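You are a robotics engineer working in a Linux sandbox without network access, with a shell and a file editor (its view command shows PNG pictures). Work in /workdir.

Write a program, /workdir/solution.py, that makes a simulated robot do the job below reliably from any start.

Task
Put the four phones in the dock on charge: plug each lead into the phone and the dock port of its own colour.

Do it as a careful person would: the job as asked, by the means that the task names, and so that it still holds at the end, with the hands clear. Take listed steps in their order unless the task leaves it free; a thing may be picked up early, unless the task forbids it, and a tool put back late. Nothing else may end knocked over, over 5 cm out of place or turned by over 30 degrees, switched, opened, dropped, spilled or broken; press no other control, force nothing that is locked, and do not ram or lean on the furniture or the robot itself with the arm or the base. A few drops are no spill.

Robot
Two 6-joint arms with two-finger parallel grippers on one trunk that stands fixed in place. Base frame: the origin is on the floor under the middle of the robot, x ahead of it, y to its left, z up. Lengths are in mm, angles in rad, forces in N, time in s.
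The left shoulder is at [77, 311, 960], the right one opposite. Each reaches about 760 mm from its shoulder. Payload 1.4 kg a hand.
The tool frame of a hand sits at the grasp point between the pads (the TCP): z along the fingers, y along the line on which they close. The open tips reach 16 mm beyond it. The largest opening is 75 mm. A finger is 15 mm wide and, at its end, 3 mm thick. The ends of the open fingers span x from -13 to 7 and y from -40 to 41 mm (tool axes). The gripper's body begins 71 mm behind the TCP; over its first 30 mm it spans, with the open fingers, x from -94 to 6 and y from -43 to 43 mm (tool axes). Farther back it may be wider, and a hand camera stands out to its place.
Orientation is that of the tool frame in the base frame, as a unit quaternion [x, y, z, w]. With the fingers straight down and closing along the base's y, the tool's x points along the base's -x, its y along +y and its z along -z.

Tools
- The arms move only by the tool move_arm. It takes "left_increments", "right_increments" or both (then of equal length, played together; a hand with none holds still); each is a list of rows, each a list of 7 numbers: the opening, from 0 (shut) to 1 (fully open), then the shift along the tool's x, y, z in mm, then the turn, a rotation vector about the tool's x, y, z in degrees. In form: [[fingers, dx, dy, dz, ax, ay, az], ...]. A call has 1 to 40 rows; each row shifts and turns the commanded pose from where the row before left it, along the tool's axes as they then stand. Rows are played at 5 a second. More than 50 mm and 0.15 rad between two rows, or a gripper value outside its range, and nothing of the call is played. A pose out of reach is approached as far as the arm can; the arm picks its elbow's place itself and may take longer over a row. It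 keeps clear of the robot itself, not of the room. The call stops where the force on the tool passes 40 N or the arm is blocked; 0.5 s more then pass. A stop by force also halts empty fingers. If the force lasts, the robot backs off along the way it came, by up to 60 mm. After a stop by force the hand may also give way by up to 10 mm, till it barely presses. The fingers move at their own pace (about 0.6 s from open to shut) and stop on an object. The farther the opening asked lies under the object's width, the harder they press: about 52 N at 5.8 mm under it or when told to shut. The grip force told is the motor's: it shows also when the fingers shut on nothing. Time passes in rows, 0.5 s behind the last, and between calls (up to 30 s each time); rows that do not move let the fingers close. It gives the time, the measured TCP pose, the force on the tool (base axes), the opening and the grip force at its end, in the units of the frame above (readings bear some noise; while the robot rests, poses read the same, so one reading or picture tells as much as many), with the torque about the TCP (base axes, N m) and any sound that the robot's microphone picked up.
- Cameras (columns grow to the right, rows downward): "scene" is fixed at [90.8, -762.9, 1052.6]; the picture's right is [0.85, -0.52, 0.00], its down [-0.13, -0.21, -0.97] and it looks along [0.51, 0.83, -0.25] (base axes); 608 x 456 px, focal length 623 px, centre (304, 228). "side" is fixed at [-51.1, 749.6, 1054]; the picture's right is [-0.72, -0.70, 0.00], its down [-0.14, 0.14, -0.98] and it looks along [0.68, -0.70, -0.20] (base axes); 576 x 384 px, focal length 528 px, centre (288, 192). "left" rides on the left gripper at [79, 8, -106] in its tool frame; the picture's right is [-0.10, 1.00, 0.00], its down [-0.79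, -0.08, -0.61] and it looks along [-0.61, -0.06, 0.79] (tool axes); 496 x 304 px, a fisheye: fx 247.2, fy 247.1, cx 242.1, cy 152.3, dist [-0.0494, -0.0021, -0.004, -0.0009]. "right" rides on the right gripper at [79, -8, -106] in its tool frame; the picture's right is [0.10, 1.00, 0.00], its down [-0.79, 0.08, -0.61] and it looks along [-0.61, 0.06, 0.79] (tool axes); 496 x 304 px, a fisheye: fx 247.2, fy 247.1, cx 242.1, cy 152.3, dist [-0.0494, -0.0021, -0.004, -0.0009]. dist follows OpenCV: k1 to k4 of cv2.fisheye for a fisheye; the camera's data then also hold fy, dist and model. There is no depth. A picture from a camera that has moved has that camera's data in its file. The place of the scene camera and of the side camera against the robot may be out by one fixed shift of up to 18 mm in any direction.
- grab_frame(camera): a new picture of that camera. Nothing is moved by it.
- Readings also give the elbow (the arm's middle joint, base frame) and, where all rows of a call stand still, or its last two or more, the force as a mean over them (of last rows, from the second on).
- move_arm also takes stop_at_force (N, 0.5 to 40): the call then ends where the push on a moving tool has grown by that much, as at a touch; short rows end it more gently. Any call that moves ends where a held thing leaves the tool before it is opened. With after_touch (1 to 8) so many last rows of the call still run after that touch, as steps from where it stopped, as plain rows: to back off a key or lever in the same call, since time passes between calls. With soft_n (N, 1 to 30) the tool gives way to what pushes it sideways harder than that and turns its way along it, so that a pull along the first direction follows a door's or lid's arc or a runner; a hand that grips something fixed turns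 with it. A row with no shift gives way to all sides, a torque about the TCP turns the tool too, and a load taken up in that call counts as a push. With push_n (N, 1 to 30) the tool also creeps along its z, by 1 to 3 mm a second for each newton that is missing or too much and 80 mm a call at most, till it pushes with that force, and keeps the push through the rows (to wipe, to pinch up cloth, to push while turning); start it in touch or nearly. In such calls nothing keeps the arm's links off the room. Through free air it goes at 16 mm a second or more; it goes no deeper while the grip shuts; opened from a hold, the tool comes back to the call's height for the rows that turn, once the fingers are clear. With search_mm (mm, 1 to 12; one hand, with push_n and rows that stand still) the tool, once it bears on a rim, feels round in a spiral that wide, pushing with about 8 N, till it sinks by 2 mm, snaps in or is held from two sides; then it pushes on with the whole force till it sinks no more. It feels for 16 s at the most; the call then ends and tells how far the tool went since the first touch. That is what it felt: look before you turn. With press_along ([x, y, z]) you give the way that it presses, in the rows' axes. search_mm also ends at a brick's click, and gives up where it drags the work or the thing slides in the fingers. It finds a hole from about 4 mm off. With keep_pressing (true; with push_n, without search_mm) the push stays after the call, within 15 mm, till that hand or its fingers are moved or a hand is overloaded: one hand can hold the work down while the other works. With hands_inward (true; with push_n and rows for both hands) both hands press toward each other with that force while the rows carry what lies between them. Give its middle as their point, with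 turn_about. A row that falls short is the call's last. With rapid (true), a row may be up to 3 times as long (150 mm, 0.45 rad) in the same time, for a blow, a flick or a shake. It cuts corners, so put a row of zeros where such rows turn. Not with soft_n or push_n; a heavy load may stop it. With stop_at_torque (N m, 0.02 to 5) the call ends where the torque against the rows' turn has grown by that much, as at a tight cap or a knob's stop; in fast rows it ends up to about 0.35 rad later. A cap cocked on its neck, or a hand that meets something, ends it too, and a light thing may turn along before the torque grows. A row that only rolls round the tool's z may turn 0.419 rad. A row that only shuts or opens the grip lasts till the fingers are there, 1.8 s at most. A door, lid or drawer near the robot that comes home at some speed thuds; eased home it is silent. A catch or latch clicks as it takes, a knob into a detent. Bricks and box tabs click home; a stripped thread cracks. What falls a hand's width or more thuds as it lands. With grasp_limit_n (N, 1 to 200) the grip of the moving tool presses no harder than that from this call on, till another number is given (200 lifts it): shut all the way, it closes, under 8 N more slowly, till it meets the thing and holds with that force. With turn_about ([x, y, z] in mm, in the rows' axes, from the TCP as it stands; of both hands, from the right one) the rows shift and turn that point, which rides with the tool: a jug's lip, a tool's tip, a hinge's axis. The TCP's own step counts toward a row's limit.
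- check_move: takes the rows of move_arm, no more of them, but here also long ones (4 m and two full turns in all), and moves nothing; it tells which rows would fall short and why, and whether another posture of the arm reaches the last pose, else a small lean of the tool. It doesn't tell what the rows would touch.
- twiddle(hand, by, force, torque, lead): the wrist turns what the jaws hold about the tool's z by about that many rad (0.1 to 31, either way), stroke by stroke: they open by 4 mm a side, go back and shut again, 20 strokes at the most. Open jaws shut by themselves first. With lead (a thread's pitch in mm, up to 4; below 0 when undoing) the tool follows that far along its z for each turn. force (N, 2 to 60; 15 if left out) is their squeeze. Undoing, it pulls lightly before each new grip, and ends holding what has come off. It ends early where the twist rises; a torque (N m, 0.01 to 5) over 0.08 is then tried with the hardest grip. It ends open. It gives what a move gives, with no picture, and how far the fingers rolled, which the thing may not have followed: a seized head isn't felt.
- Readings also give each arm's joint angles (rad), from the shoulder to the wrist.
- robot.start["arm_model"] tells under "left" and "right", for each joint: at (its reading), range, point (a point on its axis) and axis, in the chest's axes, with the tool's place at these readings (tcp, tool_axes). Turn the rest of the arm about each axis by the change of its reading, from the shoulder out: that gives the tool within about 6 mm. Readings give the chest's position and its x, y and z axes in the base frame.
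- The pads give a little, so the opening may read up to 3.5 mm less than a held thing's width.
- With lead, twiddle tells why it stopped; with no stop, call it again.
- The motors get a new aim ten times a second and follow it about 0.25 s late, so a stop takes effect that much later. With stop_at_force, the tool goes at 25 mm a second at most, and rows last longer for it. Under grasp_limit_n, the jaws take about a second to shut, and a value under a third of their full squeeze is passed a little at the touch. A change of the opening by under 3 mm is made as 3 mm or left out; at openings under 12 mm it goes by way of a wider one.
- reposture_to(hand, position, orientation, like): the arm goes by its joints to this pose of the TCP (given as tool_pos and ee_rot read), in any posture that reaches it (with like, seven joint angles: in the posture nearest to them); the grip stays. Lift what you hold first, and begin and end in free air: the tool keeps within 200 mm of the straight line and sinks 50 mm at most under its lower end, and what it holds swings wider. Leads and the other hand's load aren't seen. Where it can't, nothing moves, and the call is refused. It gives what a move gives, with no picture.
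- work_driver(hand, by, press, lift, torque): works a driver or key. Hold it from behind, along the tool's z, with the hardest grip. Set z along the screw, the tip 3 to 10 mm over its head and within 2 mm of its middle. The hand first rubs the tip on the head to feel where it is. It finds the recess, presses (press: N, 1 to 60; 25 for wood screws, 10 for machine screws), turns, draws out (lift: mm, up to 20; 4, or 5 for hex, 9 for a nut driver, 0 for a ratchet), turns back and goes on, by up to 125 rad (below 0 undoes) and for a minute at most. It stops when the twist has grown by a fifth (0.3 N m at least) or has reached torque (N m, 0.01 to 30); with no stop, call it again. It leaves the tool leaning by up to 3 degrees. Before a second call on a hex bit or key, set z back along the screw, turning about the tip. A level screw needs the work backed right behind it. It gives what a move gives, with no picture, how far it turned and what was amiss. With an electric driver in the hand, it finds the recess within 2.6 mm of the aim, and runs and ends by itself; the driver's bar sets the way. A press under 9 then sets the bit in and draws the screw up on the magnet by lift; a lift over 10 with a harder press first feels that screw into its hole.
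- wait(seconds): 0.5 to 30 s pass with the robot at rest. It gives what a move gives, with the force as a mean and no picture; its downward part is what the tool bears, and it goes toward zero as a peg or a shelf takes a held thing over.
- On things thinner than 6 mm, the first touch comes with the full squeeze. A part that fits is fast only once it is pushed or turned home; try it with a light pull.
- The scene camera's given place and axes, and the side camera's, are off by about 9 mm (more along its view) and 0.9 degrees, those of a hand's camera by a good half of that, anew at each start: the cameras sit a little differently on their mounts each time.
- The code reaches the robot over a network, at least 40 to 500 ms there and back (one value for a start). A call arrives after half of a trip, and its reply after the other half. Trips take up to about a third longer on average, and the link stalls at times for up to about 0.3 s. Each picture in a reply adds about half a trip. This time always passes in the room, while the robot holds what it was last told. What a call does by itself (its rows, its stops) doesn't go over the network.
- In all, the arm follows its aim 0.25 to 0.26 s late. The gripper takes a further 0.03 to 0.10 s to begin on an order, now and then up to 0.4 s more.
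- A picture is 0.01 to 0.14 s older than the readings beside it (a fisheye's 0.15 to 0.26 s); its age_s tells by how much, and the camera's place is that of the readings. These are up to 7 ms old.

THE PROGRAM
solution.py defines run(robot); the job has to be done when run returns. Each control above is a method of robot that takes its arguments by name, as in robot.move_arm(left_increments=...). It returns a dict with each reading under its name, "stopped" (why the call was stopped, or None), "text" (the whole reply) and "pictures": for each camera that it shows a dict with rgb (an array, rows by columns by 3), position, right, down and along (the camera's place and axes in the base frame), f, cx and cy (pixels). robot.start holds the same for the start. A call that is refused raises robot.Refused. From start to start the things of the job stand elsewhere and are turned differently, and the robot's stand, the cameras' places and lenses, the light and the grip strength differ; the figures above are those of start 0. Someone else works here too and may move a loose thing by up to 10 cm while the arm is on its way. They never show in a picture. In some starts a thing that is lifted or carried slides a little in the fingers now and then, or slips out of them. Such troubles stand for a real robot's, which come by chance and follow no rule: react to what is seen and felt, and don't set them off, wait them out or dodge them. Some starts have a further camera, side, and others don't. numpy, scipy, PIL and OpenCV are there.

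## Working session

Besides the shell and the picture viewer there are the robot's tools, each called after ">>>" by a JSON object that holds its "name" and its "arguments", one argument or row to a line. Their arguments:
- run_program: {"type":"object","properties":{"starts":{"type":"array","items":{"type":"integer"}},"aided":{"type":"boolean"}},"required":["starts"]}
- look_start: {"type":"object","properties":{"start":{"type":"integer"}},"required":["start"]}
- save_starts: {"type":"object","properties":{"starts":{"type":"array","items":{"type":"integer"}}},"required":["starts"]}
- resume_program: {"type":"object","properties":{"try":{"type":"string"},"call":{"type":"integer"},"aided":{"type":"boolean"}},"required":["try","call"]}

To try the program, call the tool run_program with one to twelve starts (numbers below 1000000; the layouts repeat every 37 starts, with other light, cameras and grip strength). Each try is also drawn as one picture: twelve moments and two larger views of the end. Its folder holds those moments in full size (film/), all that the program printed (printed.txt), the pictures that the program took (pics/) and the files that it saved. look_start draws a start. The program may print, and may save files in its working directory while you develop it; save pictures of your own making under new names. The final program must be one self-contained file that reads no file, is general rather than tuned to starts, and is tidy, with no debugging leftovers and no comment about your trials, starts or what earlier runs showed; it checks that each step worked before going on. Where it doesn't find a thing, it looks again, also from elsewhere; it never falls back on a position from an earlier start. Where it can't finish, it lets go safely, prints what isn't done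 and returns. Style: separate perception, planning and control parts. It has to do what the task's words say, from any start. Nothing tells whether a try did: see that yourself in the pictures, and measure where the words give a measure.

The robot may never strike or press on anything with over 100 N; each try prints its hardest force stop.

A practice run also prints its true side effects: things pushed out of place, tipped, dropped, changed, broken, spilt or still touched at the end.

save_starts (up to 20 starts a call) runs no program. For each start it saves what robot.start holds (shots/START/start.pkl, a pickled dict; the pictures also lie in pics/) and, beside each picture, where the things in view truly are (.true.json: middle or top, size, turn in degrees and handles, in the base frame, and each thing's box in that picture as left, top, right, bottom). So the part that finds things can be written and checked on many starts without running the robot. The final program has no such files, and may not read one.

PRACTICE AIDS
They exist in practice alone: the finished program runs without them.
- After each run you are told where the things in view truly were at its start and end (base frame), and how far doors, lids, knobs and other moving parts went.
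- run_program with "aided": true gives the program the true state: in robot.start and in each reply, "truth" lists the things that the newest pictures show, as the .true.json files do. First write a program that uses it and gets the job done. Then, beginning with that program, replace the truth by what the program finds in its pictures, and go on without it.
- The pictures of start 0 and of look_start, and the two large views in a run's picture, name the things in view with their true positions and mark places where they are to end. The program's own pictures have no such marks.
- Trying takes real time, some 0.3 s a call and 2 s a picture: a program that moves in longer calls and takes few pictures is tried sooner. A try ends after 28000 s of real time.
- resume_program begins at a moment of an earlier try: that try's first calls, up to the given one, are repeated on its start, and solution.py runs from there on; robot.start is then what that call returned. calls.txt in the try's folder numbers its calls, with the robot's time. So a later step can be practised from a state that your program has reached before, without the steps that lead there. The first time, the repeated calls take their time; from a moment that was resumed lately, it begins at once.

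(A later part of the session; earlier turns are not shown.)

View /workdir/v/a.png

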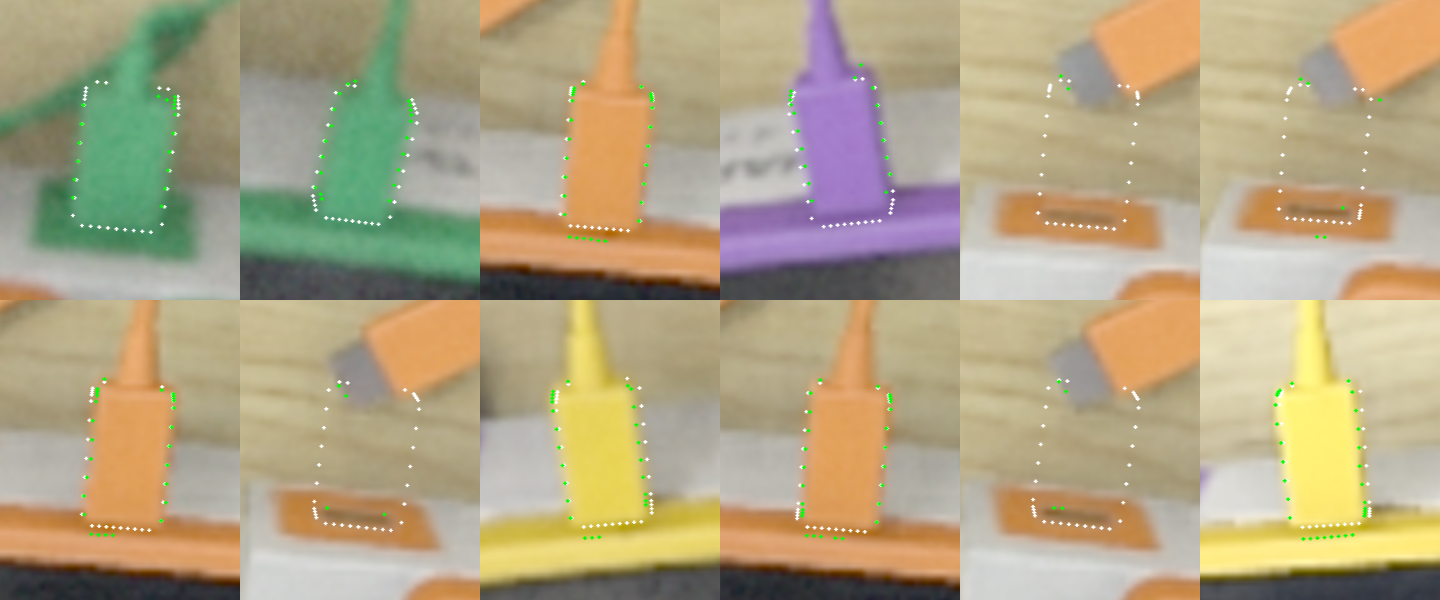

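```bash
cd /workdir; wc -l src/*.py dev/*.py; cat src/a_head.py src/b_perception.py
```

```text
   129 src/a_head.py
   441 src/b_perception.py
   132 src/c_model.py
   199 src/d_planning.py
   401 src/e_control.py
   209 src/f_job.py
  1511 dev/core.py
   702 dev/core_old.py
     4 dev/crop.py
    37 dev/dbg.py
     9 dev/ed.py
    33 dev/exp1.py
    87 dev/fit.py
   112 dev/harness.py
    24 dev/kin.py
     9 dev/lay.py
    11 dev/mont.py
  1503 dev/old_core.py
   350 dev/old_perception1.py
    25 dev/probe2.py
    15 dev/sheet.py
     9 dev/shots.py
     7 dev/stub_main.py
    11 dev/summ.py
    15 dev/t1.py
    18 dev/t10.py
    23 dev/t11.py
    17 dev/t12.py
    19 dev/t13.py
    18 dev/t14.py
    14 dev/t15.py
     9 dev/t16.py
    26 dev/t17.py
    27 dev/t18.py
    11 dev/t19.py
    14 dev/t2.py
    19 dev/t3.py
    17 dev/t4.py
    28 dev/t5.py
    24 dev/t6.py
    21 dev/t7.py
    59 dev/t8.py
    15 dev/t9.py
    13 dev/u1.py
     8 dev/u10.py
    10 dev/u11.py
    22 dev/u2.py
    18 dev/u3.py
    20 dev/u4.py
     8 dev/u5.py
    13 dev/u6.py
    13 dev/u7.py
    33 dev/u8.py
    14 dev/u9.py
    39 dev/vis.py
    14 dev/w1.py
    19 dev/w2.py
    38 dev/w3.py
     7 dev/w4.py
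    29 dev/w6.py
    11 dev/w7.py
    11 dev/w8.py
    18 dev/w9.py
    10 dev/x1.py
    11 dev/x2.py
    24 dev/x3.py
    28 dev/x4.py
    38 dev/xlib.py
  6833 total
"""Put the four phones in the dock on charge.

Each lead goes with its wide plug into the dock port of its colour and with its slim plug
into the phone of its colour. All fine work is guided by the hand cameras.

Lengths are in mm, forces in N and turns in degrees (joint angles in rad). Unless said
otherwise, poses are in the dock frame: its origin lies on the bench under the middle of the
dock's front, x points into the dock, y to the left and z up.
"""
import contextlib
import copy
import itertools
from collections import namedtuple

import cv2
import numpy as np
from scipy.ndimage import gaussian_filter1d, maximum_filter
from scipy.optimize import least_squares
from scipy.spatial.transform import Rotation

# ======================================================================================
# Shapes of the things and of the hand
# ======================================================================================

# The body of a plug and the length of its metal tip.
PlugShape = namedtuple("PlugShape", "name length width height tip")
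WIDE = PlugShape("wide", 26.0, 16.0, 9.0, 9.0)
SLIM = PlugShape("slim", 23.0, 13.0, 8.0, 7.0)
PLUG_ROUNDING = 1.0

COLOURS = ("yellow", "purple", "green", "orange")
BENCH_HEIGHT = 720.0
DOCK_DEPTH, DOCK_HALF_WIDTH, DOCK_TOP = 144.0, 185.0, 58.0
# Lowest and highest corners of the dock's body and of the phones on it.
DOCK_BOXES = [((0, -DOCK_HALF_WIDTH, 0), (DOCK_DEPTH, DOCK_HALF_WIDTH, 44)), ((0, -170, 0), (DOCK_DEPTH, 170, DOCK_TOP))]
RAILS_Y, RAIL_TOP = (164.0, 82.0, 0.0, -82.0, -164.0), 54.0
DOCK_PORTS_Y, DOCK_PORT_Z = (164.0, 82.0, -82.0, -164.0), 22.0
PHONE_PORTS_Y, PHONE_PORT_Z = (123.0, 41.0, -41.0, -123.0), 51.0

FULL_OPENING = 75.0
# The corner of the fingertips on the camera's side, in the tool frame. A "hand pose" has its
# origin there and the tool's axes.
TIP_CORNER = np.array([7.0, 0.0, 16.0])
# Sections of a finger in the hand frame: z, x of its far edge, thickness.
FINGER_SECTIONS = np.array([[0, -11, 3], [-16, -23, 6], [-36, -42, 17], [-56, -67, 29], [-74, -101, 38]], float)

X_AXIS, Y_AXIS, Z_AXIS = np.eye(3)


class Trouble(Exception):
    """A step did not work out."""


# ======================================================================================
# Geometry
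# ======================================================================================

def frame(rotation=None, origin=(0.0, 0.0, 0.0)):
    pose = np.eye(4)
    if rotation is not None:
        pose[:3, :3] = rotation
    pose[:3, 3] = origin
    return pose


def invert(pose):
    return frame(pose[:3, :3].T, -pose[:3, :3].T @ pose[:3, 3])


def carry(pose, points):
    return np.asarray(points, float) @ pose[:3, :3].T + pose[:3, 3]


def twist(vector):
    """The pose of a shift and a rotation vector."""
    return frame(cv2.Rodrigues(np.radians(np.asarray(vector[3:], float)))[0], vector[:3])


def untwist(pose):
    return np.r_[pose[:3, 3], Rotation.from_matrix(pose[:3, :3]).as_rotvec(degrees=True)]


def level(x, y, z, yaw=0.0):
    return twist([x, y, z, 0, 0, yaw])


def shifted(pose, by):
    return frame(pose[:3, :3], pose[:3, 3] + by)


def apart(pose, other):
    return float(np.linalg.norm(pose[:3, 3] - other[:3, 3]))


def heading(pose):
    """The yaw of a plug or of a hand, read from its y axis."""
    return float(np.degrees(np.arctan2(-pose[0, 1], pose[1, 1])))


def hand_pose(point, yaw, tilt):
    """Fingers down at a point, leaning back by tilt so that the camera looks along yaw."""
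    return level(*point, yaw) @ twist([0, 0, 0, 0, 180 - tilt, 0])


def unit(vectors):
    return vectors / (np.linalg.norm(vectors, axis=-1, keepdims=True) + 1e-9)


def rotation_of(columns):
    u, _, vt = np.linalg.svd(np.array(columns, float).T)
    return u @ vt


def in_sight(points, eye, boxes):
    """Which points can be seen from eye past the boxes."""
    seen = np.ones(points.shape[:-1], bool)
    for low, high in boxes:
        near, far = ((np.asarray(corner) + margin - eye) / (points - eye + 1e-9) for corner, margin in ((low, -2), (high, 2)))
        seen &= np.minimum(near, far).max(axis=-1) > np.minimum(1, np.maximum(near, far).min(axis=-1))
    return seen


def port_pose(slot, shape):
    """The pose of a plug that is home in its port."""
    if shape is WIDE:
        return level(0, DOCK_PORTS_Y[slot], DOCK_PORT_Z)
    return level(0, PHONE_PORTS_Y[slot], PHONE_PORT_Z)


# ======================================================================================
# Perception
# ======================================================================================

# log(R/G) and log(B/G) of the four colours, then of grey, wood and other things around.
HUES = np.array([[0.2, -1.55], [0.42, 0.75], [-0.8, -0.5], [0.72, -1.1],
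                 [0, 0], [0.14, -0.6], [-0.55, 0.12], [-0.45, 0.5], [0.8, -0.2], [-0.2, -0.5]])
DARK = -1

# Points on the edges of a model, with the way out of its paint, the way along the edge and the
# index of the paint's colour (or DARK).
Outline = namedtuple("Outline", "points outward along paint")
Fit = namedtuple("Fit", "values pose information inliers share")


def join(outlines):
    return Outline(*(np.concatenate(parts) for parts in zip(*outlines)))


def select(outline, keep):
    return Outline(*(part[keep] for part in outline))


def edge(start, end, places, outward, paint):
    start, end = np.asarray(start, float), np.asarray(end, float)
    count = len(places)
    return Outline(start + np.outer(places, end - start), np.tile(outward, (count, 1)).astype(float),
                   np.tile(unit(end - start), (count, 1)), np.full(count, paint))


def rectangle(middle, half_u, half_v, counts, paint, hole=False):
    """The outline of a painted rectangle, or of a rectangular hole in paint."""
    sides = []
    for across, along, count in ((half_v, half_u, counts[0]), (half_u, half_v, counts[1])):
        places = np.linspace(0.14, 0.86, count) if count > 1 else [0.5]
        for side in (across, -across):
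            sides.append(edge(middle + side - along, middle + side + along, places,
                              unit(-side if hole else side), paint))
    return join(sides)


def dock_outline(paints, eye, plug_boxes):
    """The coloured squares on the dock's front, the ports and the screens, as far as seen from eye."""
    front, top = [], []
    for slot, paint in enumerate(paints):
        port, phone_port = port_pose(slot, WIDE)[:3, 3], port_pose(slot, SLIM)[:3, 3]
        front += [rectangle(port - 0.8 * Z_AXIS, 15 * Y_AXIS, 14.65 * Z_AXIS, (8, 8), paint),
                  rectangle(port, 7.05 * Y_AXIS, 3.25 * Z_AXIS, (5, 1), paint, hole=True),
                  rectangle(phone_port, 5.5 * Y_AXIS, 2.2 * Z_AXIS, (4, 2), paint, hole=True)]
        screen = np.array([69.8, phone_port[1], DOCK_TOP])
        top.append(rectangle(screen, 63.7 * X_AXIS, 30.5 * Y_AXIS, (14, 6), paint, hole=True))
    outline = join([select(face, unit(eye - face.points) @ normal > 0.14)
                    for face, normal in ((join(front), -X_AXIS), (join(top), Z_AXIS))])
    return select(outline, in_sight(outline.points, eye, plug_boxes))


def fingertip_outline(opening):
    """The fingertips as the hand's own camera sees them, in the hand frame."""
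    parts = []
    for side in (1, -1):
        corners = np.array([[0, 5.6, -16], [0, 2.75, 0], [0, 0, 0], [-11, 0, -0.2], [-23, 0, -13.6]])
        corners[:, 1] = side * (corners[:, 1] + opening / 2)
        places = (np.linspace(0.05, 0.88, 8), (0.35, 0.5, 0.65), np.linspace(0.25, 0.9, 4), np.linspace(0.15, 0.95, 6))
        outwards = (side * Y_AXIS, Z_AXIS, -side * Y_AXIS, -side * Y_AXIS)
        parts += [edge(a, b, p, o, DARK) for a, b, p, o in zip(corners, corners[1:], places, outwards)]
    return join(parts)


def plug_outline(shape, paint, eye):
    """The silhouette of a plug's body from eye, less what its cord hides.

    The plug frame has its origin where the metal tip leaves the body, and x along the tip.
    """
    half = np.array([shape.length, shape.width, shape.height]) / 2 - PLUG_ROUNDING
    middle = np.array([-shape.length / 2, 0, 0])
    parts = []
    for axis, count in enumerate((7, 9, 4)):
        along = np.eye(3)[axis]
        for signs in itertools.product((1, -1), repeat=2):
            corner = np.insert(np.array(signs, float), axis, 0.0)
            centre = middle + corner * half
            normal = unit(np.cross(along, eye - centre))
            normal *= np.sign(normal @ corner)
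            if np.all(normal * corner >= 0):
                rim, reach = centre + PLUG_ROUNDING * normal, along * (half[axis] - 0.8)
                parts.append(edge(rim - reach, rim + reach, np.linspace(0, 1, count), normal, paint))
    outline = join(parts)
    cord = np.outer(-shape.length - np.arange(0, 22, 2.0), X_AXIS) - eye
    sights = unit(outline.points - eye)
    misses = np.linalg.norm(np.cross(sights[:, None], cord[None]), axis=2)
    return select(outline, (misses > np.interp(np.arange(11), (0, 5), (4.2, 3.3))).all(axis=1))


class Picture:
    """A picture of a hand camera, with its lens and a map of how like each colour it is."""

    def __init__(self, data):
        self.rgb = data["rgb"].astype(np.float32)
        self.focal = np.array([data["f"], data.get("fy", data["f"])])
        self.centre = np.array([data["cx"], data["cy"]])
        self.lens = np.r_[np.array(data["dist"])[::-1], 1.0]
        self.read_pose = frame(rotation_of([data["right"], data["down"], data["along"]]), data["position"])
        smooth = cv2.GaussianBlur(self.rgb, (0, 0), 0.7) + 3
        self.hue = np.log(smooth[..., [0, 2]] / smooth[..., 1:2])
        distance = ((self.hue[:, :, None] - HUES.astype(np.float32)) ** 2).sum(axis=-1) / (2 * 0.22 ** 2)
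        weight = np.exp(distance.min(axis=-1, keepdims=True) - distance)
        self.brightness = smooth.max(axis=-1)
        lit = (cv2.GaussianBlur(self.brightness, (0, 0), 1.5) > 12).astype(np.float32)
        self.visible = cv2.erode(lit, np.ones((7, 7), np.uint8), borderValue=0)
        self.likeness = (weight / weight.sum(axis=-1, keepdims=True))[..., :4] * lit[..., None]

    def project(self, points):
        radius = np.hypot(points[..., 0], points[..., 1]) + 1e-9
        angle = np.arctan2(radius, points[..., 2])
        bent = np.where(angle < 1.45, angle * np.polyval(self.lens, angle ** 2), 9.0)
        return points[..., :2] * (bent / radius)[..., None] * self.focal + self.centre

    @staticmethod
    def sample(image, pixels):
        flat = pixels.reshape(-1, 2).astype(np.float32)
        grid = np.vstack([flat, np.zeros((-len(flat) % 512, 2), np.float32)]).reshape(-1, 512, 2)
        values = cv2.remap(image, grid, None, cv2.INTER_LINEAR).reshape(-1, *image.shape[2:])
        return values[:len(flat)].reshape(pixels.shape[:-1] + image.shape[2:])

    def hide(self, points):
        """Take what a body with these corners covers out of the visible part."""
        hull = cv2.convexHull(np.rint(self.project(points)).astype(np.int32))
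        cv2.fillConvexPoly(self.visible, hull, 0.0)
        cv2.polylines(self.visible, [hull], True, 0.0, 3)

    def hide_fingers(self, hand_in_camera, opening):
        for side in (1, -1):
            rings = [[[x, side * (opening / 2 + y), z] for x, y in ((0, 0), (0, thick), (far, 0), (far / 2, thick))]
                     for z, far, thick in FINGER_SECTIONS]
            for low, high in zip(rings, rings[1:]):
                self.hide(carry(hand_in_camera, low + high))


def find_edges(picture, pose, outline, reach, masked, on_bench):
    """Search across each point of an outline for its edge, up to reach pixels either way.

    Returns the places found, the directions of search and which of them can be trusted.
    """
    pixels = picture.project(carry(pose, outline.points))
    along = unit(picture.project(carry(pose, outline.points + outline.along)) - pixels)
    across = np.c_[along[:, 1], -along[:, 0]]
    scale = ((picture.project(carry(pose, outline.points + outline.outward)) - pixels) * across).sum(axis=1)
    across *= np.sign(scale)[:, None]
    steps = np.arange(-reach - 3, reach + 3.01, 0.5)
    line = pixels[:, None] + steps[:, None] * across[:, None]
    rgb = sum(picture.sample(picture.rgb, line + 0.8 * k * along[:, None]) for k in (-1, 0, 1)) / 3
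    change = 2 * gaussian_filter1d(rgb, 1.2, axis=1, order=1)
    contrast = np.linalg.norm(change - 0.6 * change.mean(axis=2, keepdims=True), axis=2)
    inner, outer = slice(2, -10), slice(10, -2)
    if DARK in outline.paint:
        light = rgb.max(axis=2)
        fitting = 1.0 * (light[:, outer] > 1.4 * light[:, inner]) * (light[:, inner] < 110)
    else:
        likeness = np.take_along_axis(picture.sample(picture.likeness, line), outline.paint[:, None, None], 2)[..., 0]
        colour = np.linalg.norm(rgb - rgb.mean(axis=2, keepdims=True), axis=2) * likeness
        fitting = np.where((likeness[:, inner] > 0.3) & (colour[:, outer] < 0.6 * colour[:, inner]), 1.0, 0.25 * (reach <= 2))
        if on_bench:
            hue = picture.sample(picture.hue, line)
            gain = ((hue[:, inner] - hue[:, outer]) * unit(HUES[outline.paint, None] - hue[:, outer])).sum(axis=2)
            plain = picture.sample(picture.likeness, line)[:, outer].sum(axis=2) < 0.3
            fitting = np.maximum(fitting, plain * np.clip((gain - 0.06) / 0.25, 0, 1))
    fitting *= (contrast[:, 6:-6] >= contrast[:, 5:-7]) & (contrast[:, 6:-6] > contrast[:, 7:-5])
    score = fitting * contrast[:, 6:-6] * np.exp(-0.5 * (steps[6:-6] / (0.8 * reach)) ** 2)
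    rows, best = np.arange(len(pixels)), score.argmax(axis=1) + 6
    before, peak, after = contrast[rows, best - 1], contrast[rows, best], contrast[rows, best + 1]
< truncated lines 370-380 >
...nd the values are expected to be zero
    within spread. outline is an Outline, or a function of the camera's place in the model.
    """
    spread = np.asarray(spread, float)
    values = np.zeros(len(spread)) if start is None else np.array(start, float)
    for reach in reaches:
        pose = place(values)
        edges = outline(invert(pose)[:3, 3]) if callable(outline) else outline
        found, across, good, seen = find_edges(picture, pose, edges, reach, masked, callable(outline))
        points, found, across = edges.points[good], found[good], across[good]
        noise = max(0.4, reach / 4)

        def misfit(trial):
            return ((picture.project(carry(place(trial), points)) - found) * across).sum(axis=1) / noise

        for _ in range(4):
            error = misfit(values)
            slopes = np.stack([(misfit(values + 0.01 * step) - error) / 0.01 for step in np.eye(len(values))], axis=1)
            weighted = slopes.T / (1 + error ** 2)
            information = weighted @ slopes / 2
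            values -= np.linalg.solve(information + np.diag(spread ** -2), weighted @ error / 2 + values / spread ** 2)
    inliers = int((np.abs(misfit(values)) * noise < 0.7).sum())
    return Fit(values, place(values), information, inliers, inliers / max(1, seen.sum()))


def find_camera_mount(pictures, given_mount):
    """Where the camera truly sits on the hand, from pictures of the wide open fingers."""
    outline = fingertip_outline(FULL_OPENING)
    lateral = np.arange(-15, 15.1, 1.5)
    shifts = np.array(list(itertools.product(lateral, lateral, np.arange(-27, 27.1, 3))))
    to_camera = invert(given_mount)
    rim = carry(to_camera, outline.points)[None] - shifts[:, None]
    outward = 1.3 * outline.outward @ to_camera[:3, :3].T
    lens = pictures[0]
    inside, outside = lens.project(rim - outward), lens.project(rim + outward)
    score = 0
    for picture in pictures:
        light = np.log(picture.brightness + 10)
        score = score + np.clip(picture.sample(light, outside) - picture.sample(light, inside), -0.3, 0.7).sum(axis=1)
    start = np.r_[shifts[score.argmax()], 0, 0, 0]
    fits = [fit_outline(picture, outline, lambda v: invert(given_mount @ twist(v)), [8, 8, 15, 0.4, 0.4, 0.4],
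                        start, masked=False) for picture in pictures]
    best = max(fit.share for fit in fits)
    good = [fit.values for fit in fits if fit.share > 0.8 * best]
    return given_mount @ twist(np.median(good, axis=0)) if best > 0.8 else None


def dock_marks():
    """Points that show the colour of a slot (positive weight) or must not: x, y, z, slot, weight."""
    marks = []
    for slot, (port_y, phone_y) in enumerate(zip(DOCK_PORTS_Y, PHONE_PORTS_Y)):
        marks += [(0, port_y + y, DOCK_PORT_Z + z, slot, 1.0) for y in (-10, 10) for z in (-9, 8)]
        marks += [(0, port_y + y, DOCK_PORT_Z + z, slot, -0.7) for y, z in ((-24, 0), (24, 0), (0, -23))]
        marks += [(0, phone_y + y, PHONE_PORT_Z + 1, slot, 1.0) for y in (-26, -14, 14, 26)]
        marks += [(x, phone_y + y, DOCK_TOP - 1, slot, 0.7) for x in (20, 55, 90, 125) for y in (-33.5, 33.5)]
        marks += [(x, phone_y + y, DOCK_TOP, slot, -0.7) for x in (22, 110) for y in (-16, 16)]
    return np.array(marks, float)


def score_dock_poses(picture, poses, blur):
    """For each pose of the dock in the camera, how well each slot shows each colour."""
    marks = dock_marks()
    points = np.einsum("kij,nj->kni", poses[:, :3, :3], marks[:, :3]) + poses[:, None, :3, 3]
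    shown = picture.sample(cv2.GaussianBlur(picture.likeness, (0, 0), blur), picture.project(points))
    return (shown * marks[:, 4, None].astype(np.float32)).reshape(len(poses), 4, -1, 4).sum(axis=2)


def search_dock(picture, camera):
    """Search the bench for the dock. Returns its pose in camera's frame of reference and the
    colours of its slots from left to right, or None."""
    orders = np.array(list(itertools.permutations(range(4))))
    to_camera = invert(camera)
    best, spans = np.array([470.0, 0.0, BENCH_HEIGHT, 0.0]), ((220, 7), (330, 7), (0, 1), (24, 6))
    for blur in (3.0, 1.5, 0.8):
        grid = best + np.array(list(itertools.product(*(np.arange(-s, s + 0.1, step) for s, step in spans))))
        turns = Rotation.from_rotvec(np.outer(grid[:, 3], Z_AXIS), degrees=True).as_matrix()
        poses = np.tile(np.eye(4), (len(grid), 1, 1))
        poses[:, :3, :3], poses[:, :3, 3] = turns, grid[:, :3]
        shown = np.concatenate([score_dock_poses(picture, to_camera @ part, blur)
                                for part in np.array_split(poses, 1 + len(poses) // 4000)])
        totals = shown[:, np.arange(4), orders].sum(axis=2)
        index, order = np.unravel_index(totals.argmax(), totals.shape)
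        best, spans = grid[index], ((18, 3), (18, 3), (18, 6), (6, 1.5))
    if totals.max() < 14 or np.sort(shown[index, np.arange(4), orders[order]])[1] < 1.5:
        return None
    return level(*best), tuple(orders[order])


def fit_dock(picture, hand, mount, doubt, paints, plug_boxes):
    """Fit the dock's edges; the values are the correction of the expected hand pose, whose
    covariance is doubt."""
    outline = dock_outline(paints, (hand @ mount)[:3, 3], plug_boxes)
    if len(outline.points) < 30:
        return None
    spread = 2 * np.sqrt(np.diag(doubt)) + 0.3

    def place(values):
        return invert(hand @ twist(values) @ mount)

    fit = fit_outline(picture, outline, place, spread)
    start, scatter = np.zeros(6), np.linalg.cholesky(doubt + 1e-4 * np.eye(6))
    if fit.share < 0.75:
        random = np.random.default_rng(0)
        for size, blur in ((1.3, 3.0), (0.5, 1.5), (0.2, 0.8)):
            trials = start + size * random.normal(size=(1500, 6)) @ scatter.T
            shown = score_dock_poses(picture, np.array([place(trial) for trial in trials]), blur)
            start = trials[shown[:, np.arange(4), paints].sum(axis=1).argmax()]
        fit = max(fit, fit_outline(picture, outline, place, spread, start, (5, 3, 2, 1.5)), key=lambda f: f.inliers)
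    return fit if fit.share > 0.58 and fit.inliers > 35 else None


def fit_plug(picture, camera, shape, paint, pose, spread, reaches=(3, 2, 1.5), masked=True):
    """Fit a plug's silhouette near an expected pose. Returns the fit and the pose found."""
    centre = frame(origin=(-shape.length / 2, 0, 0))
    fit = fit_outline(picture, lambda eye: plug_outline(shape, paint, eye),
                      lambda v: invert(camera) @ pose @ centre @ twist(v) @ invert(centre),
                      spread, reaches=reaches, masked=masked)
    return fit, camera @ fit.pose


class BenchMap:
    """A picture's colours laid out on the bench at the height of a lying plug, 1 mm a cell.

    What the fingers or the given boxes hide is left out.
    """

    def __init__(self, picture, camera, boxes, middle, radius):
        self.corner = np.asarray(middle[:2], float) - radius
        x, y = np.meshgrid(*(self.corner[:, None] + np.arange(2 * radius + 1)))
        cells, eye = np.dstack([x, y, np.full_like(x, 4.5)]), camera[:3, 3]
        pixels = picture.project(carry(invert(camera), cells))
        seen = (picture.sample(picture.visible, pixels) > 0.99) & (np.hypot(x - eye[0], y - eye[1]) < 2.2 * eye[2])
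        self.seen = (seen & in_sight(cells, eye, boxes)).astype(np.float32)
        self.likeness = picture.sample(picture.likeness, pixels) * self.seen[..., None]

    def at(self, points):
        return Picture.sample(self.likeness, np.asarray(points)[..., :2] - self.corner)

    def shows(self, points):
        return Picture.sample(self.seen, np.asarray(points)[..., :2] - self.corner).min() > 0.99

    def plug_candidates(self, paint, count):
        """The most plug-like places of a colour: the body's middle and its yaw."""
        x, y = np.meshgrid(*[np.arange(-24, 25.0)] * 2)
        yaws = np.arange(-180, 180, 7.5)
        image = np.ascontiguousarray(self.likeness[..., paint])
        scores = []
        for yaw in np.radians(yaws):
            along, across = x * np.cos(yaw) + y * np.sin(yaw), np.abs(y * np.cos(yaw) - x * np.sin(yaw))
            body = (np.abs(along) < 11) & (across < 5.5)
            neck = (along < -14) & (along > -22) & (across < 2)
            flank = (np.abs(along) < 12) & (across > 11) & (across < 15)
            ahead = (along > 17) & (along < 22) & (across < 7)
            kernel = sum(weight * part / part.sum() for weight, part in ((1, body), (0.3, neck), (-0.7, flank), (-0.5, ahead)))
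            scores.append(cv2.filter2D(image, -1, kernel.astype(np.float32), borderType=cv2.BORDER_CONSTANT))
        score = np.max(scores, axis=0)
        peaks = np.argwhere((score == maximum_filter(score, 17)) & (score > 0.55))
        peaks = sorted(peaks, key=lambda peak: -score[tuple(peak)])[:count]
        return [(self.corner + (column, row), yaws[np.argmax([s[row, column] for s in scores])]) for row, column in peaks]

    def follow_cord(self, paint, plug, shape):
        """Poses along the cord from a plug's rear, 5 mm apart, each with x towards the plug."""
        bends = np.array([0, -5, 5, -10, 10, -18, 18, -28, 28])
        point, yaw, sites = carry(plug, [-shape.length - 8, 0, 0])[:2], heading(plug), []
        for _ in range(26):
            ways = -np.c_[np.cos(np.radians(yaw + bends)), np.sin(np.radians(yaw + bends))]
            shown = np.sqrt(self.at(point + ways[:, None] * np.arange(3, 16, 2)[:, None])[..., paint]).mean(axis=1)
            best = np.argmax(shown - 0.002 * np.abs(bends))
            point, yaw = point + 5 * ways[best], yaw + bends[best]
            sites.append(level(*point, 0, yaw))
        return sites

    def cord_near(self, paint, site):
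        """The pose of the cord next to an expected one, or None."""
        trials = [site @ level(0, y, 0, yaw) for y in np.arange(-16, 16.1, 1) for yaw in np.arange(-30, 31, 5)]
        strips = np.array([[[x, y, 0] for x in range(-12, 13, 2)] for y in (0, -1, 1, -6, 6)])
        scores = [self.at(carry(trial, strips))[..., paint].mean(axis=1) @ (0.4, 0.3, 0.3, -0.5, -0.5) for trial in trials]
        return trials[np.argmax(scores)] if max(scores) > 0.25 else None


# A plug seen lying on the bench, with the map that it was found on.
Lying = namedtuple("Lying", "shape pose quality bench")


def find_plugs(picture, camera, bench, paint):
    """The plugs of one lead that a picture shows lying on the bench, by shape."""
    found = []
    for index, (place, yaw) in enumerate(bench.plug_candidates(paint, 4)):
        for shape in (WIDE, SLIM):
            pose = level(*place, shape.height / 2, yaw) @ level(shape.length / 2, 0, 0)
            fit, pose = fit_plug(picture, camera, shape, paint, pose, [8, 8, 1.5, 2, 2, 15], (5, 3, 2, 1.5))
            rim = carry(pose, [[x, y, 0] for x in (-shape.length - 3, 2) for y in (-5, 5)])
            neck = bench.at(carry(pose, [[-shape.length - 4, 0, 0]]))[0, paint]
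            if fit.share > 0.5 and fit.inliers >= 10 and bench.shows(rim) and neck > 0.3:
                found.append(Lying(shape, pose, fit.share - abs(fit.values[2]) / 20, bench))
    readings = [(plug,) for plug in found] + [
        pair for pair in itertools.combinations(found, 2)
        if pair[0].shape is not pair[1].shape and apart(pair[0].pose, pair[1].pose) > 12]
    best = max(readings, key=lambda plugs: sum(plug.quality - 0.45 for plug in plugs), default=())
    return {plug.shape: plug for plug in best}


def refine_plug(picture, camera, shape, paint, pose):
    """The pose of a plug that lies at a known height near an expected one, or None."""
    fits = [fit_plug(picture, camera, shape, paint, pose @ level(x, y, 0), [4, 4, 0.3, 1, 1, 4], (5, 3, 2, 1.5))
            for x, y in ((0, 0), (-7, 0), (7, 0), (0, 5), (0, -5), (-7, 5), (-7, -5))]
    fit, pose = max(fits, key=lambda entry: entry[0].inliers)
    return pose if fit.share > 0.45 and fit.inliers >= 10 else None


def paint_shown(picture, camera, shape, paint, pose):
    """How much of its colour shows at the rear of a plug that is expected to have this pose."""
    rear = [[-shape.length, y, z] for y in (-4, 0, 4) for z in (-2, 0, 2)]
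    return picture.sample(picture.likeness, picture.project(carry(invert(camera) @ pose, rear)))[:, paint].mean()


def find_held_plug(picture, mount, shape, paint, held):
    """The pose of a plug between the pads (in the hand frame), or None if it does not show.

    It was taken as held, but may have slid or tipped since. That shows in three edges: its tint
    begins at the bottom of its rear and ends at the front of its top, and the light changes
    between these two faces.
    """
    eye = carry(invert(held), mount[:3, 3])
    pivot = frame(origin=(13 - shape.length, 0, 0))
    across = unit(np.cross(Y_AXIS, eye - pivot[:3, 3]))
    offsets = np.arange(-9, 9.01, 0.1)
    tint, top = picture.hue @ unit(HUES[paint]).astype(np.float32), shape.height / 2 - 0.3
    corners = np.array([[0.3 - shape.length, 0, -top], [0.3 - shape.length, 0, top], [-1.4, 0, top]])

    def step_in(image, corner, shares):
        line = corner + np.outer(shares, shape.width * Y_AXIS)
        pixels = picture.project(carry(invert(mount) @ held, line + offsets[:, None, None] * across))
        return 10 * gaussian_filter1d(picture.sample(image, pixels).mean(axis=1), 4, order=1)

    flanks, middle = np.array([-0.38, -0.32, -0.26, 0.26, 0.32, 0.38]), np.linspace(-0.33, 0.33, 9)
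    steps = (np.minimum(step_in(tint, corners[0], flanks), 0.3),
             np.minimum(np.abs(step_in(np.log(picture.brightness + 5), corners[1], flanks)), 0.25),
             -2 * step_in(tint, corners[2], middle))
    best = (0, None, None)
    for pitch in np.arange(-30, 30.1, 0.5):
        tipped = pivot @ twist([0, 0, 0, 0, pitch, 0]) @ invert(pivot)
        bottom, rear, front = (np.interp(offsets + moved, offsets, step) for moved, step in zip((carry(tipped, corners) - corners) @ across, steps))
        likely = 0.3 * np.exp(-(pitch / 5) ** 2 - (offsets / 1.5) ** 2) - (pitch / 50) ** 2
        score = (bottom + rear + front + likely) * (front > 0.2)
        if score.max() > best[0]:
            best = score.max(), pitch, offsets[score.argmax()] + (carry(tipped, corners[2]) - corners[2]) @ across
    if best[1] is None:
        return None
    tipped = pivot @ twist([0, 0, 0, 0, best[1] * np.clip(abs(best[1]) / 3 - 1, 0, 1), 0]) @ invert(pivot)
    return held @ shifted(tipped, (best[2] - (carry(tipped, corners[2]) - corners[2]) @ across) * across)


def find_seated_plug(picture, camera, shape, paint, port):
    """How far a plug stands out of its port, or None if it is not in the port."""
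    fits = [fit_plug(picture, camera, shape, paint, port @ level(-out, 0, 0), [4, 0.4, 0.3, 0.4, 1, 0.7])
            for out in (0, shape.tip / 2, shape.tip)]
    fit, pose = max(fits, key=lambda entry: entry[0].inliers)
    return port[0, 3] - pose[0, 3] if fit.share > 0.45 and fit.inliers >= 10 else None
```

```bash
cd /workdir; cat src/c_model.py src/d_planning.py
```

```text
# ======================================================================================
# Models of an arm and of the dock
# ======================================================================================

class Chain:
    """An arm's kinematics as its motors read them: joint angles to hand pose in the base frame."""

    JOINTS = [0, 1, 3, 4, 5, 6]
    STIFFNESS = np.array([280.0, 300.0, 300.0, 15.0, 11.0, 10.0]) * 1000  # N mm / rad

    def __init__(self, start, side):
        model = start["arm_model"][side]
        chest = np.array(start["chest position"])
        self.rest = np.array(model["at"])[self.JOINTS]
        self.limits = np.array(model["range"])[self.JOINTS]
        self.points = np.array(model["point"])[self.JOINTS] + chest
        self.axes = unit(np.array(model["axis"])[self.JOINTS])
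        self.hand = frame(rotation_of(model["tool_axes"]), model["tcp"] + chest) @ frame(origin=TIP_CORNER)

    def forward(self, angles):
        """The hand pose and its Jacobian."""
        pose, points, axes = np.eye(4), [], []
        for point, axis, angle in zip(self.points, self.axes, angles - self.rest):
            points.append(carry(pose, point))
            axes.append(pose[:3, :3] @ axis)
            turn = cv2.Rodrigues(axis * angle)[0]
            pose = pose @ frame(turn, point - turn @ point)
        pose = pose @ self.hand
        return pose, np.c_[np.cross(axes, pose[:3, 3] - points), axes].T

    def inverse(self, target, angles, offsets=0.0):
        """The joint angles for a hand pose, found from angles near them, and by how much they miss it."""
        lever = np.repeat([1.0, 200.0], 3)
        for _ in range(30):
            pose, jacobian = self.forward(angles + offsets)
            turn = cv2.Rodrigues(target[:3, :3] @ pose[:3, :3].T)[0].ravel()
            miss = np.r_[target[:3, 3] - pose[:3, 3], turn] * lever
            if np.linalg.norm(miss) < 0.003:
                break
            jacobian *= lever[:, None]
            step = np.linalg.solve(jacobian.T @ jacobian + 4 * np.eye(6), jacobian.T @ miss)
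            angles = np.clip(angles + step * min(1.0, 0.4 / np.abs(step).max()), *self.limits.T)
        return angles, np.linalg.norm(miss)


class Calibration:
    """Where the hand truly is against the dock, given the joint readings: a Kalman filter.

    Its state is the dock's place and yaw in the base frame, the offsets of the joints, the
    offset of the hand, and a passing offset of the hand that fades as the arm moves on.
    """

    DOCK, JOINTS, HAND, PASSING = slice(0, 4), slice(4, 10), slice(10, 16), slice(16, 22)
    PASSING_SPREAD = np.repeat([1.5, 0.6], 3)

    def __init__(self, chain, dock):
        self.chain = chain
        self.state = np.r_[dock[:3, 3], heading(dock), np.zeros(18)]
        spread = np.r_[30, 30, 10, 8, 1.5, 1.5, 1.5, 4, 4, 4, 3, 3, 3, 1, 1, 1, self.PASSING_SPREAD]
        self.covariance = np.diag(spread ** 2.0)

    @property
    def dock(self):
        return level(*self.state[self.DOCK])

    def hand(self, angles, state=None):
        state = self.state if state is None else state
        arm = self.chain.forward(angles + np.radians(state[self.JOINTS]))[0]
        return invert(level(*state[self.DOCK])) @ arm @ twist(state[self.HAND] + state[self.PASSING])

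    def angles(self, hand, near):
        """The readings at which the hand has this pose, and by how much they miss it."""
        target = self.dock @ hand @ invert(twist(self.state[self.HAND] + self.state[self.PASSING]))
        return self.chain.inverse(target, near, np.radians(self.state[self.JOINTS]))

    def slopes(self, angles):
        back = invert(self.hand(angles))
        return np.stack([untwist(back @ self.hand(angles, self.state + 0.01 * step)) / 0.01
                         for step in np.eye(len(self.state))], axis=1)

    def doubt(self, angles):
        """The covariance of the hand's pose, in its own axes."""
        slopes = self.slopes(angles)
        return slopes @ self.covariance @ slopes.T

    def travel(self, distance):
        fading = np.ones(len(self.state))
        fading[self.PASSING] = np.exp(-distance / 200)
        self.state *= fading
        self.covariance *= np.outer(fading, fading)
        self.covariance[self.PASSING, self.PASSING] += np.diag((1 - fading[self.PASSING] ** 2) * self.PASSING_SPREAD ** 2)

    def loosen(self, play):
        """Allow for the hand to have given way by about this much, unseen by the motors."""
        self.covariance[self.PASSING, self.PASSING] += np.diag(np.repeat([play, play / 3], 3) ** 2)

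    def loosen_dock(self, play):
        """Allow for the dock to have slid by about this much."""
        self.covariance[self.DOCK, self.DOCK] += np.diag([play, play, 0, play / 3]) ** 2

    def absorb(self, angles, hand, information):
        """Take in a measured pose of the hand, with the information in it (in the hand's axes)."""
        before = self.state.copy()
        for _ in range(2):
            slopes = self.slopes(angles)
            surprise = untwist(invert(self.hand(angles)) @ hand) + slopes @ (self.state - before)
            shared = self.covariance @ slopes.T
            gain = shared @ np.linalg.solve(np.eye(6) + information @ slopes @ shared, information)
            self.state = before + gain @ surprise
        self.covariance -= gain @ shared.T
        self.covariance = (self.covariance + self.covariance.T) / 2


class Dock:
    """What both arms know of the dock: its slots' colours and the ports that may hold a plug."""

    def __init__(self):
        self.paints = None
        self.occupied = set()

    def plug_boxes(self):
        """The room that the plugged plugs and the necks of their cords take."""
        boxes = []
        for slot, shape in self.occupied:
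            port, half = port_pose(slot, shape)[:3, 3], np.array([0, shape.width, shape.height]) / 2
            boxes.append((port - half - (shape.length + 10) * X_AXIS, port + half))
        return boxes

    def boxes(self):
        return DOCK_BOXES + self.plug_boxes()


# ======================================================================================
# Planning
# ======================================================================================

TRAVEL_HEIGHT = 105.0
HOVER_HEIGHT = 28.0
DRAG_HEIGHTS = (22.0, 42.0, 72.0)
CORD_OPENING, CORD_TILT, CORD_HEIGHT = 18.0, 30.0, 10.0
# The fingers must lean back far enough to clear the dock's front when the plug is home.
GRIP_TILTS = {WIDE: (30, 26, 23), SLIM: (30, 24, 18, 12)}
# More upright grips fit into tighter places, but serve only to lay the plug elsewhere.
SHIFT_TILTS = (15, 6, -3, -12)

# A way to take a lying plug: the hand's pose on the bench, its opening and its tilt.
Grip = namedtuple("Grip", "plug hand opening tilt")


def at_height(pose, height):
    return shifted(pose, (0, 0, height - pose[2, 3]))


def route(start, end):
    """Hand poses that lead up, across and down from one pose to another."""
    if np.linalg.norm(start[:2, 3] - end[:2, 3]) < 30:
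        return [end]
    return [at_height(pose, TRAVEL_HEIGHT) for pose in (start, end) if pose[2, 3] < TRAVEL_HEIGHT - 5] + [end]


def hand_hull(opening):
    """Points on the outside of the fingers and of the camera, in the hand frame."""
    points = [(72, 0, -122) + 26 * unit(np.array(way, float)) for way in itertools.product((-1, 0, 1), repeat=3)]
    for depth in np.arange(0, 75, 3.0):
        far, thick = (np.interp(depth, -FINGER_SECTIONS[:, 0], FINGER_SECTIONS[:, k]) for k in (1, 2))
        points += [(share * far, side * (opening / 2 + out * thick), -depth) for side in (1, -1)
                   for share, out in ((0, 0), (0, 0.5), (0, 1), (0.25, 1), (0.5, 1), (0.75, 0.5), (1, 0), (0.5, 0))]
    return np.array(points)


def plug_hull(shape, pose):
    """Points on the outside of a plug."""
    body = itertools.product((-shape.length, 0), (shape.width / 2, -shape.width / 2), (shape.height / 2, -shape.height / 2))
    tip = itertools.product((shape.tip,), (shape.width / 3, -shape.width / 3), (2, -2))
    return carry(pose, [*body, *tip])


def loaded_hull(shape, held, opening):
    """Points on the outside of the hand and of the plug in it."""
    return np.vstack([hand_hull(opening), plug_hull(shape, held)])


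def clearance(points, boxes):
    """The least distance of points from boxes and from the room under them."""
    gaps = [np.maximum(0, np.maximum(np.r_[low[:2], -np.inf] - points, points - high)) for low, high in boxes]
    return min((np.linalg.norm(gap, axis=-1).min() for gap in gaps), default=np.inf)


def crowding(bench, paint, site, width, opening):
    """How much other cord lies where the fingers come down and close on a thing of this width."""
    zone = np.array([[x, side * y, 0] for x in range(-3, 13, 2) for y in np.arange(width / 2, opening / 2 + 4) for side in (1, -1)])
    shown = bench.at(carry(site, zone))
    shown[np.abs(zone[:, 1]) < width / 2 + 5, paint] = 0
    return float((shown * (shown > 0.2)).sum(axis=1).mean())


def grip_site(pose, shape):
    """Where the fingertips' corner takes a plug: low, just ahead of its rear."""
    return level(*carry(pose, [4 - shape.length, 0, -shape.height / 2]), heading(pose))


def hand_at(site, tilt):
    return hand_pose(site[:3, 3], heading(site), tilt)


def holding(shape, tilt):
    """The pose of a plug in a hand that took it as planned."""
    return invert(hand_at(grip_site(np.eye(4), shape), tilt))


def before_port(port, shape, gap, rise=0.0):
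    """The pose of a plug whose tip is this far from its port."""
    return shifted(port, (-shape.tip - gap, 0, rise))


def plan_grip(arm, plug, paint, port, fussy):
    """A grip on a lying plug that serves to plug it into port or, without a port, to shift it. None if there is none."""
    site = at_height(grip_site(plug.pose, plug.shape), 0)
    for tilt in SHIFT_TILTS if port is None else GRIP_TILTS[plug.shape]:
        hand = hand_at(site, tilt)
        onward = [] if port is None else route(hand, before_port(port, plug.shape, 5) @ invert(holding(plug.shape, tilt)))
        for opening in plug.shape.width + np.array([14.0, 9.0]):
            if clearance(carry(hand, hand_hull(opening)), arm.dock.boxes()) < 2.5:
                continue
            if fussy and crowding(plug.bench, paint, site, plug.shape.width, opening) > 0.03:
                continue
            if arm.can_reach(*route(arm.hand, hand), *onward):
                return Grip(plug, hand, opening, tilt)
            break
    return None


def plan_pull(arm, plug, paint):
    """Where to pinch the cord of a plug that lies too far off and how far to draw it, or None."""
    if arm.spans(shifted(hand_at(grip_site(plug.pose, plug.shape), CORD_TILT), 10 * X_AXIS)):
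        return None
    boxes = arm.dock.boxes()
    for site in plug.bench.follow_cord(paint, plug.pose, plug.shape)[3:]:
        hand = hand_at(site, CORD_TILT)
        if abs(heading(site)) > 60 or not arm.spans(shifted(hand, 12 * X_AXIS)):
            continue
        if clearance(carry(hand, hand_hull(CORD_OPENING)), boxes) < 4 or crowding(plug.bench, paint, site, 4, CORD_OPENING) > 0.03:
            continue
        for length in np.arange(np.clip(plug.pose[0, 3] - 110, 50, 140), 39, -20):
            way = [shifted(hand, (-share * length, 0, CORD_HEIGHT)) for share in (0, 1)]
            if clearance(sweep(way, hand_hull(CORD_OPENING)), boxes) > 4 and arm.can_reach(*route(arm.hand, hand), *way):
                return site, length
    return None


def port_views(sign, port_y):
    """Hand poses from which the camera looks steeply down on a plugged plug."""
    return [hand_pose((x, port_y + sign * y, z), 0, tilt) for x, y, z, tilt in ((-10, 0, 115, -15), (-10, 30, 115, -5), (-20, -20, 130, -15))]


def survey_poses(sign, port_y, tethered):
    """Hand poses from which to look for a lead, the likeliest first."""
    front = [(-20, port_y + sign * 30, 140, -15), (-20, sign * 240, 140, -15), (-70, port_y - sign * 40, 170, -15)]
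    side = [(35, sign * 280, 150, 0), (110, sign * 235, 150, 10), (110, sign * 340, 150, 10), (0, sign * 400, 170, -10),
            (190, sign * 190, 150, 20), (190, sign * 300, 170, 20), (110, sign * 440, 170, 10)]
    return [hand_pose((x, y, z), 0, tilt) for x, y, z, tilt in (front + side if tethered else side[:3] + front[:2] + side[3:])]


def drag_way(pose, goal, sign, height, yaw):
    """Poses of a plug, low over the bench, from where it lay around the dock's corner to a goal."""
    way = [at_height(pose, height)]
    lane = sign * (DOCK_HALF_WIDTH + 65)
    x, y = pose[:2, 3]
    if x > -5:
        y = sign * max(sign * y, sign * lane)
        way += [level(min(x, max(x - 30, DOCK_DEPTH + 40)), y, height, yaw), level(goal[0, 3], lane, height, yaw / 2)]
    return way + [at_height(goal, height), goal]


def sweep(hands, points):
    """Where points of the hand get to on a way through these poses."""
    moves = [(start, untwist(invert(start) @ end)) for start, end in zip(hands, hands[1:])]
    return np.vstack([carry(start @ twist(share * move), points) for start, move in moves for share in np.linspace(0, 1, 20)])


def plan_carry(arm, shape, held, port):
    """Hand poses that bring the held plug near its port, to where the plain front of the dock is
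    behind it as the camera sees it."""
    hull, plug = loaded_hull(shape, held, shape.width), arm.hand @ held
    asides = [(0, side * 41, 0) for side in (arm.sign, -arm.sign)] if shape is WIDE else [(0, 0, -18)]
    yaws = (np.clip(heading(plug), -30, 30), 0)
    for aside, height, gap, yaw in itertools.product(asides + [(0, 0, 55)], DRAG_HEIGHTS, (14, 9, 5), yaws):
        stop = shifted(before_port(port, shape, gap), aside)
        way = [pose @ invert(held) for pose in drag_way(plug, stop, arm.sign, height, yaw)]
        onward = way + [before_port(port, shape, 5) @ invert(held)]
        if clearance(sweep(onward, hull), arm.dock.boxes()) > 2 and clearance(sweep(way, hull), arm.dock.plug_boxes()) > 7 \
                and arm.can_reach(*onward):
            return way
    raise Trouble("there is no way to the port")


def can_plug_in(arm, shape, held, port):
    """Whether the hand can bring a plug home as it holds it."""
    way = [before_port(port, shape, 5) @ invert(held), port @ invert(held)]
    return clearance(carry(way[1], hand_hull(shape.width)), DOCK_BOXES) > 0 and arm.can_reach(*way)


def plan_rest(arm, shape, held, port):
    """Hand poses that lay the held plug down where it is easy to take again: aside of its port, so that
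    its cord lies slack, or else close by."""
    hand, boxes, hull = arm.hand, arm.dock.boxes(), loaded_hull(shape, held, shape.width + 10)
    steps = sorted(itertools.product((0, -15, -30), arm.sign * np.arange(-45, 241, 15)), key=np.linalg.norm)
    spots = [shifted(at_height(hand @ held, shape.height / 2), (x, y, 0)) for x, y in steps]
    if hand[0, 3] < 20 and abs(hand[1, 3]) < DOCK_HALF_WIDTH + 60:
        spots[:0] = [level(x, port[1, 3] + arm.sign * y, shape.height / 2, arm.sign * np.sign(y) * yaw)
                     for y in (90, 120, 150, -90) for x in (-50, -65, -38) for yaw in (55, 70)]
    margin = min(2, clearance(carry(hand, hull), boxes) - 0.5)
    for spot, height in itertools.product(spots, (max(hand[2, 3], 12), DRAG_HEIGHTS[-1])):
        end, again = at_height(spot @ invert(held), 0), spot @ invert(holding(shape, GRIP_TILTS[shape][1]))
        way = [at_height(pose, height) for pose in (hand, shifted(hand, min(0, end[0, 3] - hand[0, 3]) * X_AXIS), end)] + [end]
        if clearance(carry(again, hand_hull(shape.width + 14)), boxes) > 8 and clearance(carry(end, hull), boxes) > 3 \
                and clearance(sweep([hand] + way, hull), boxes) > margin and arm.can_reach(*way, again):
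            return way
    return [at_height(hand, 0)]


def hold_poses(arm, port_y):
    """Hand poses that press a rail of the dock down without being in the other hand's way."""
    poses = []
    for y in sorted((y for y in RAILS_Y if arm.sign * (y - port_y) > 120), key=lambda y: abs(abs(y - port_y) - 170)):
        towards = np.array([70, y]) - arm.shoulder[:2]
        yaw = np.degrees(np.arctan2(towards[1], towards[0]))
        poses += [hand_pose((x, y, RAIL_TOP), turn, tilt) for x, turn, tilt in ((70, 0, 10), (70, yaw, 22), (50, yaw, 35))]
    return poses
```

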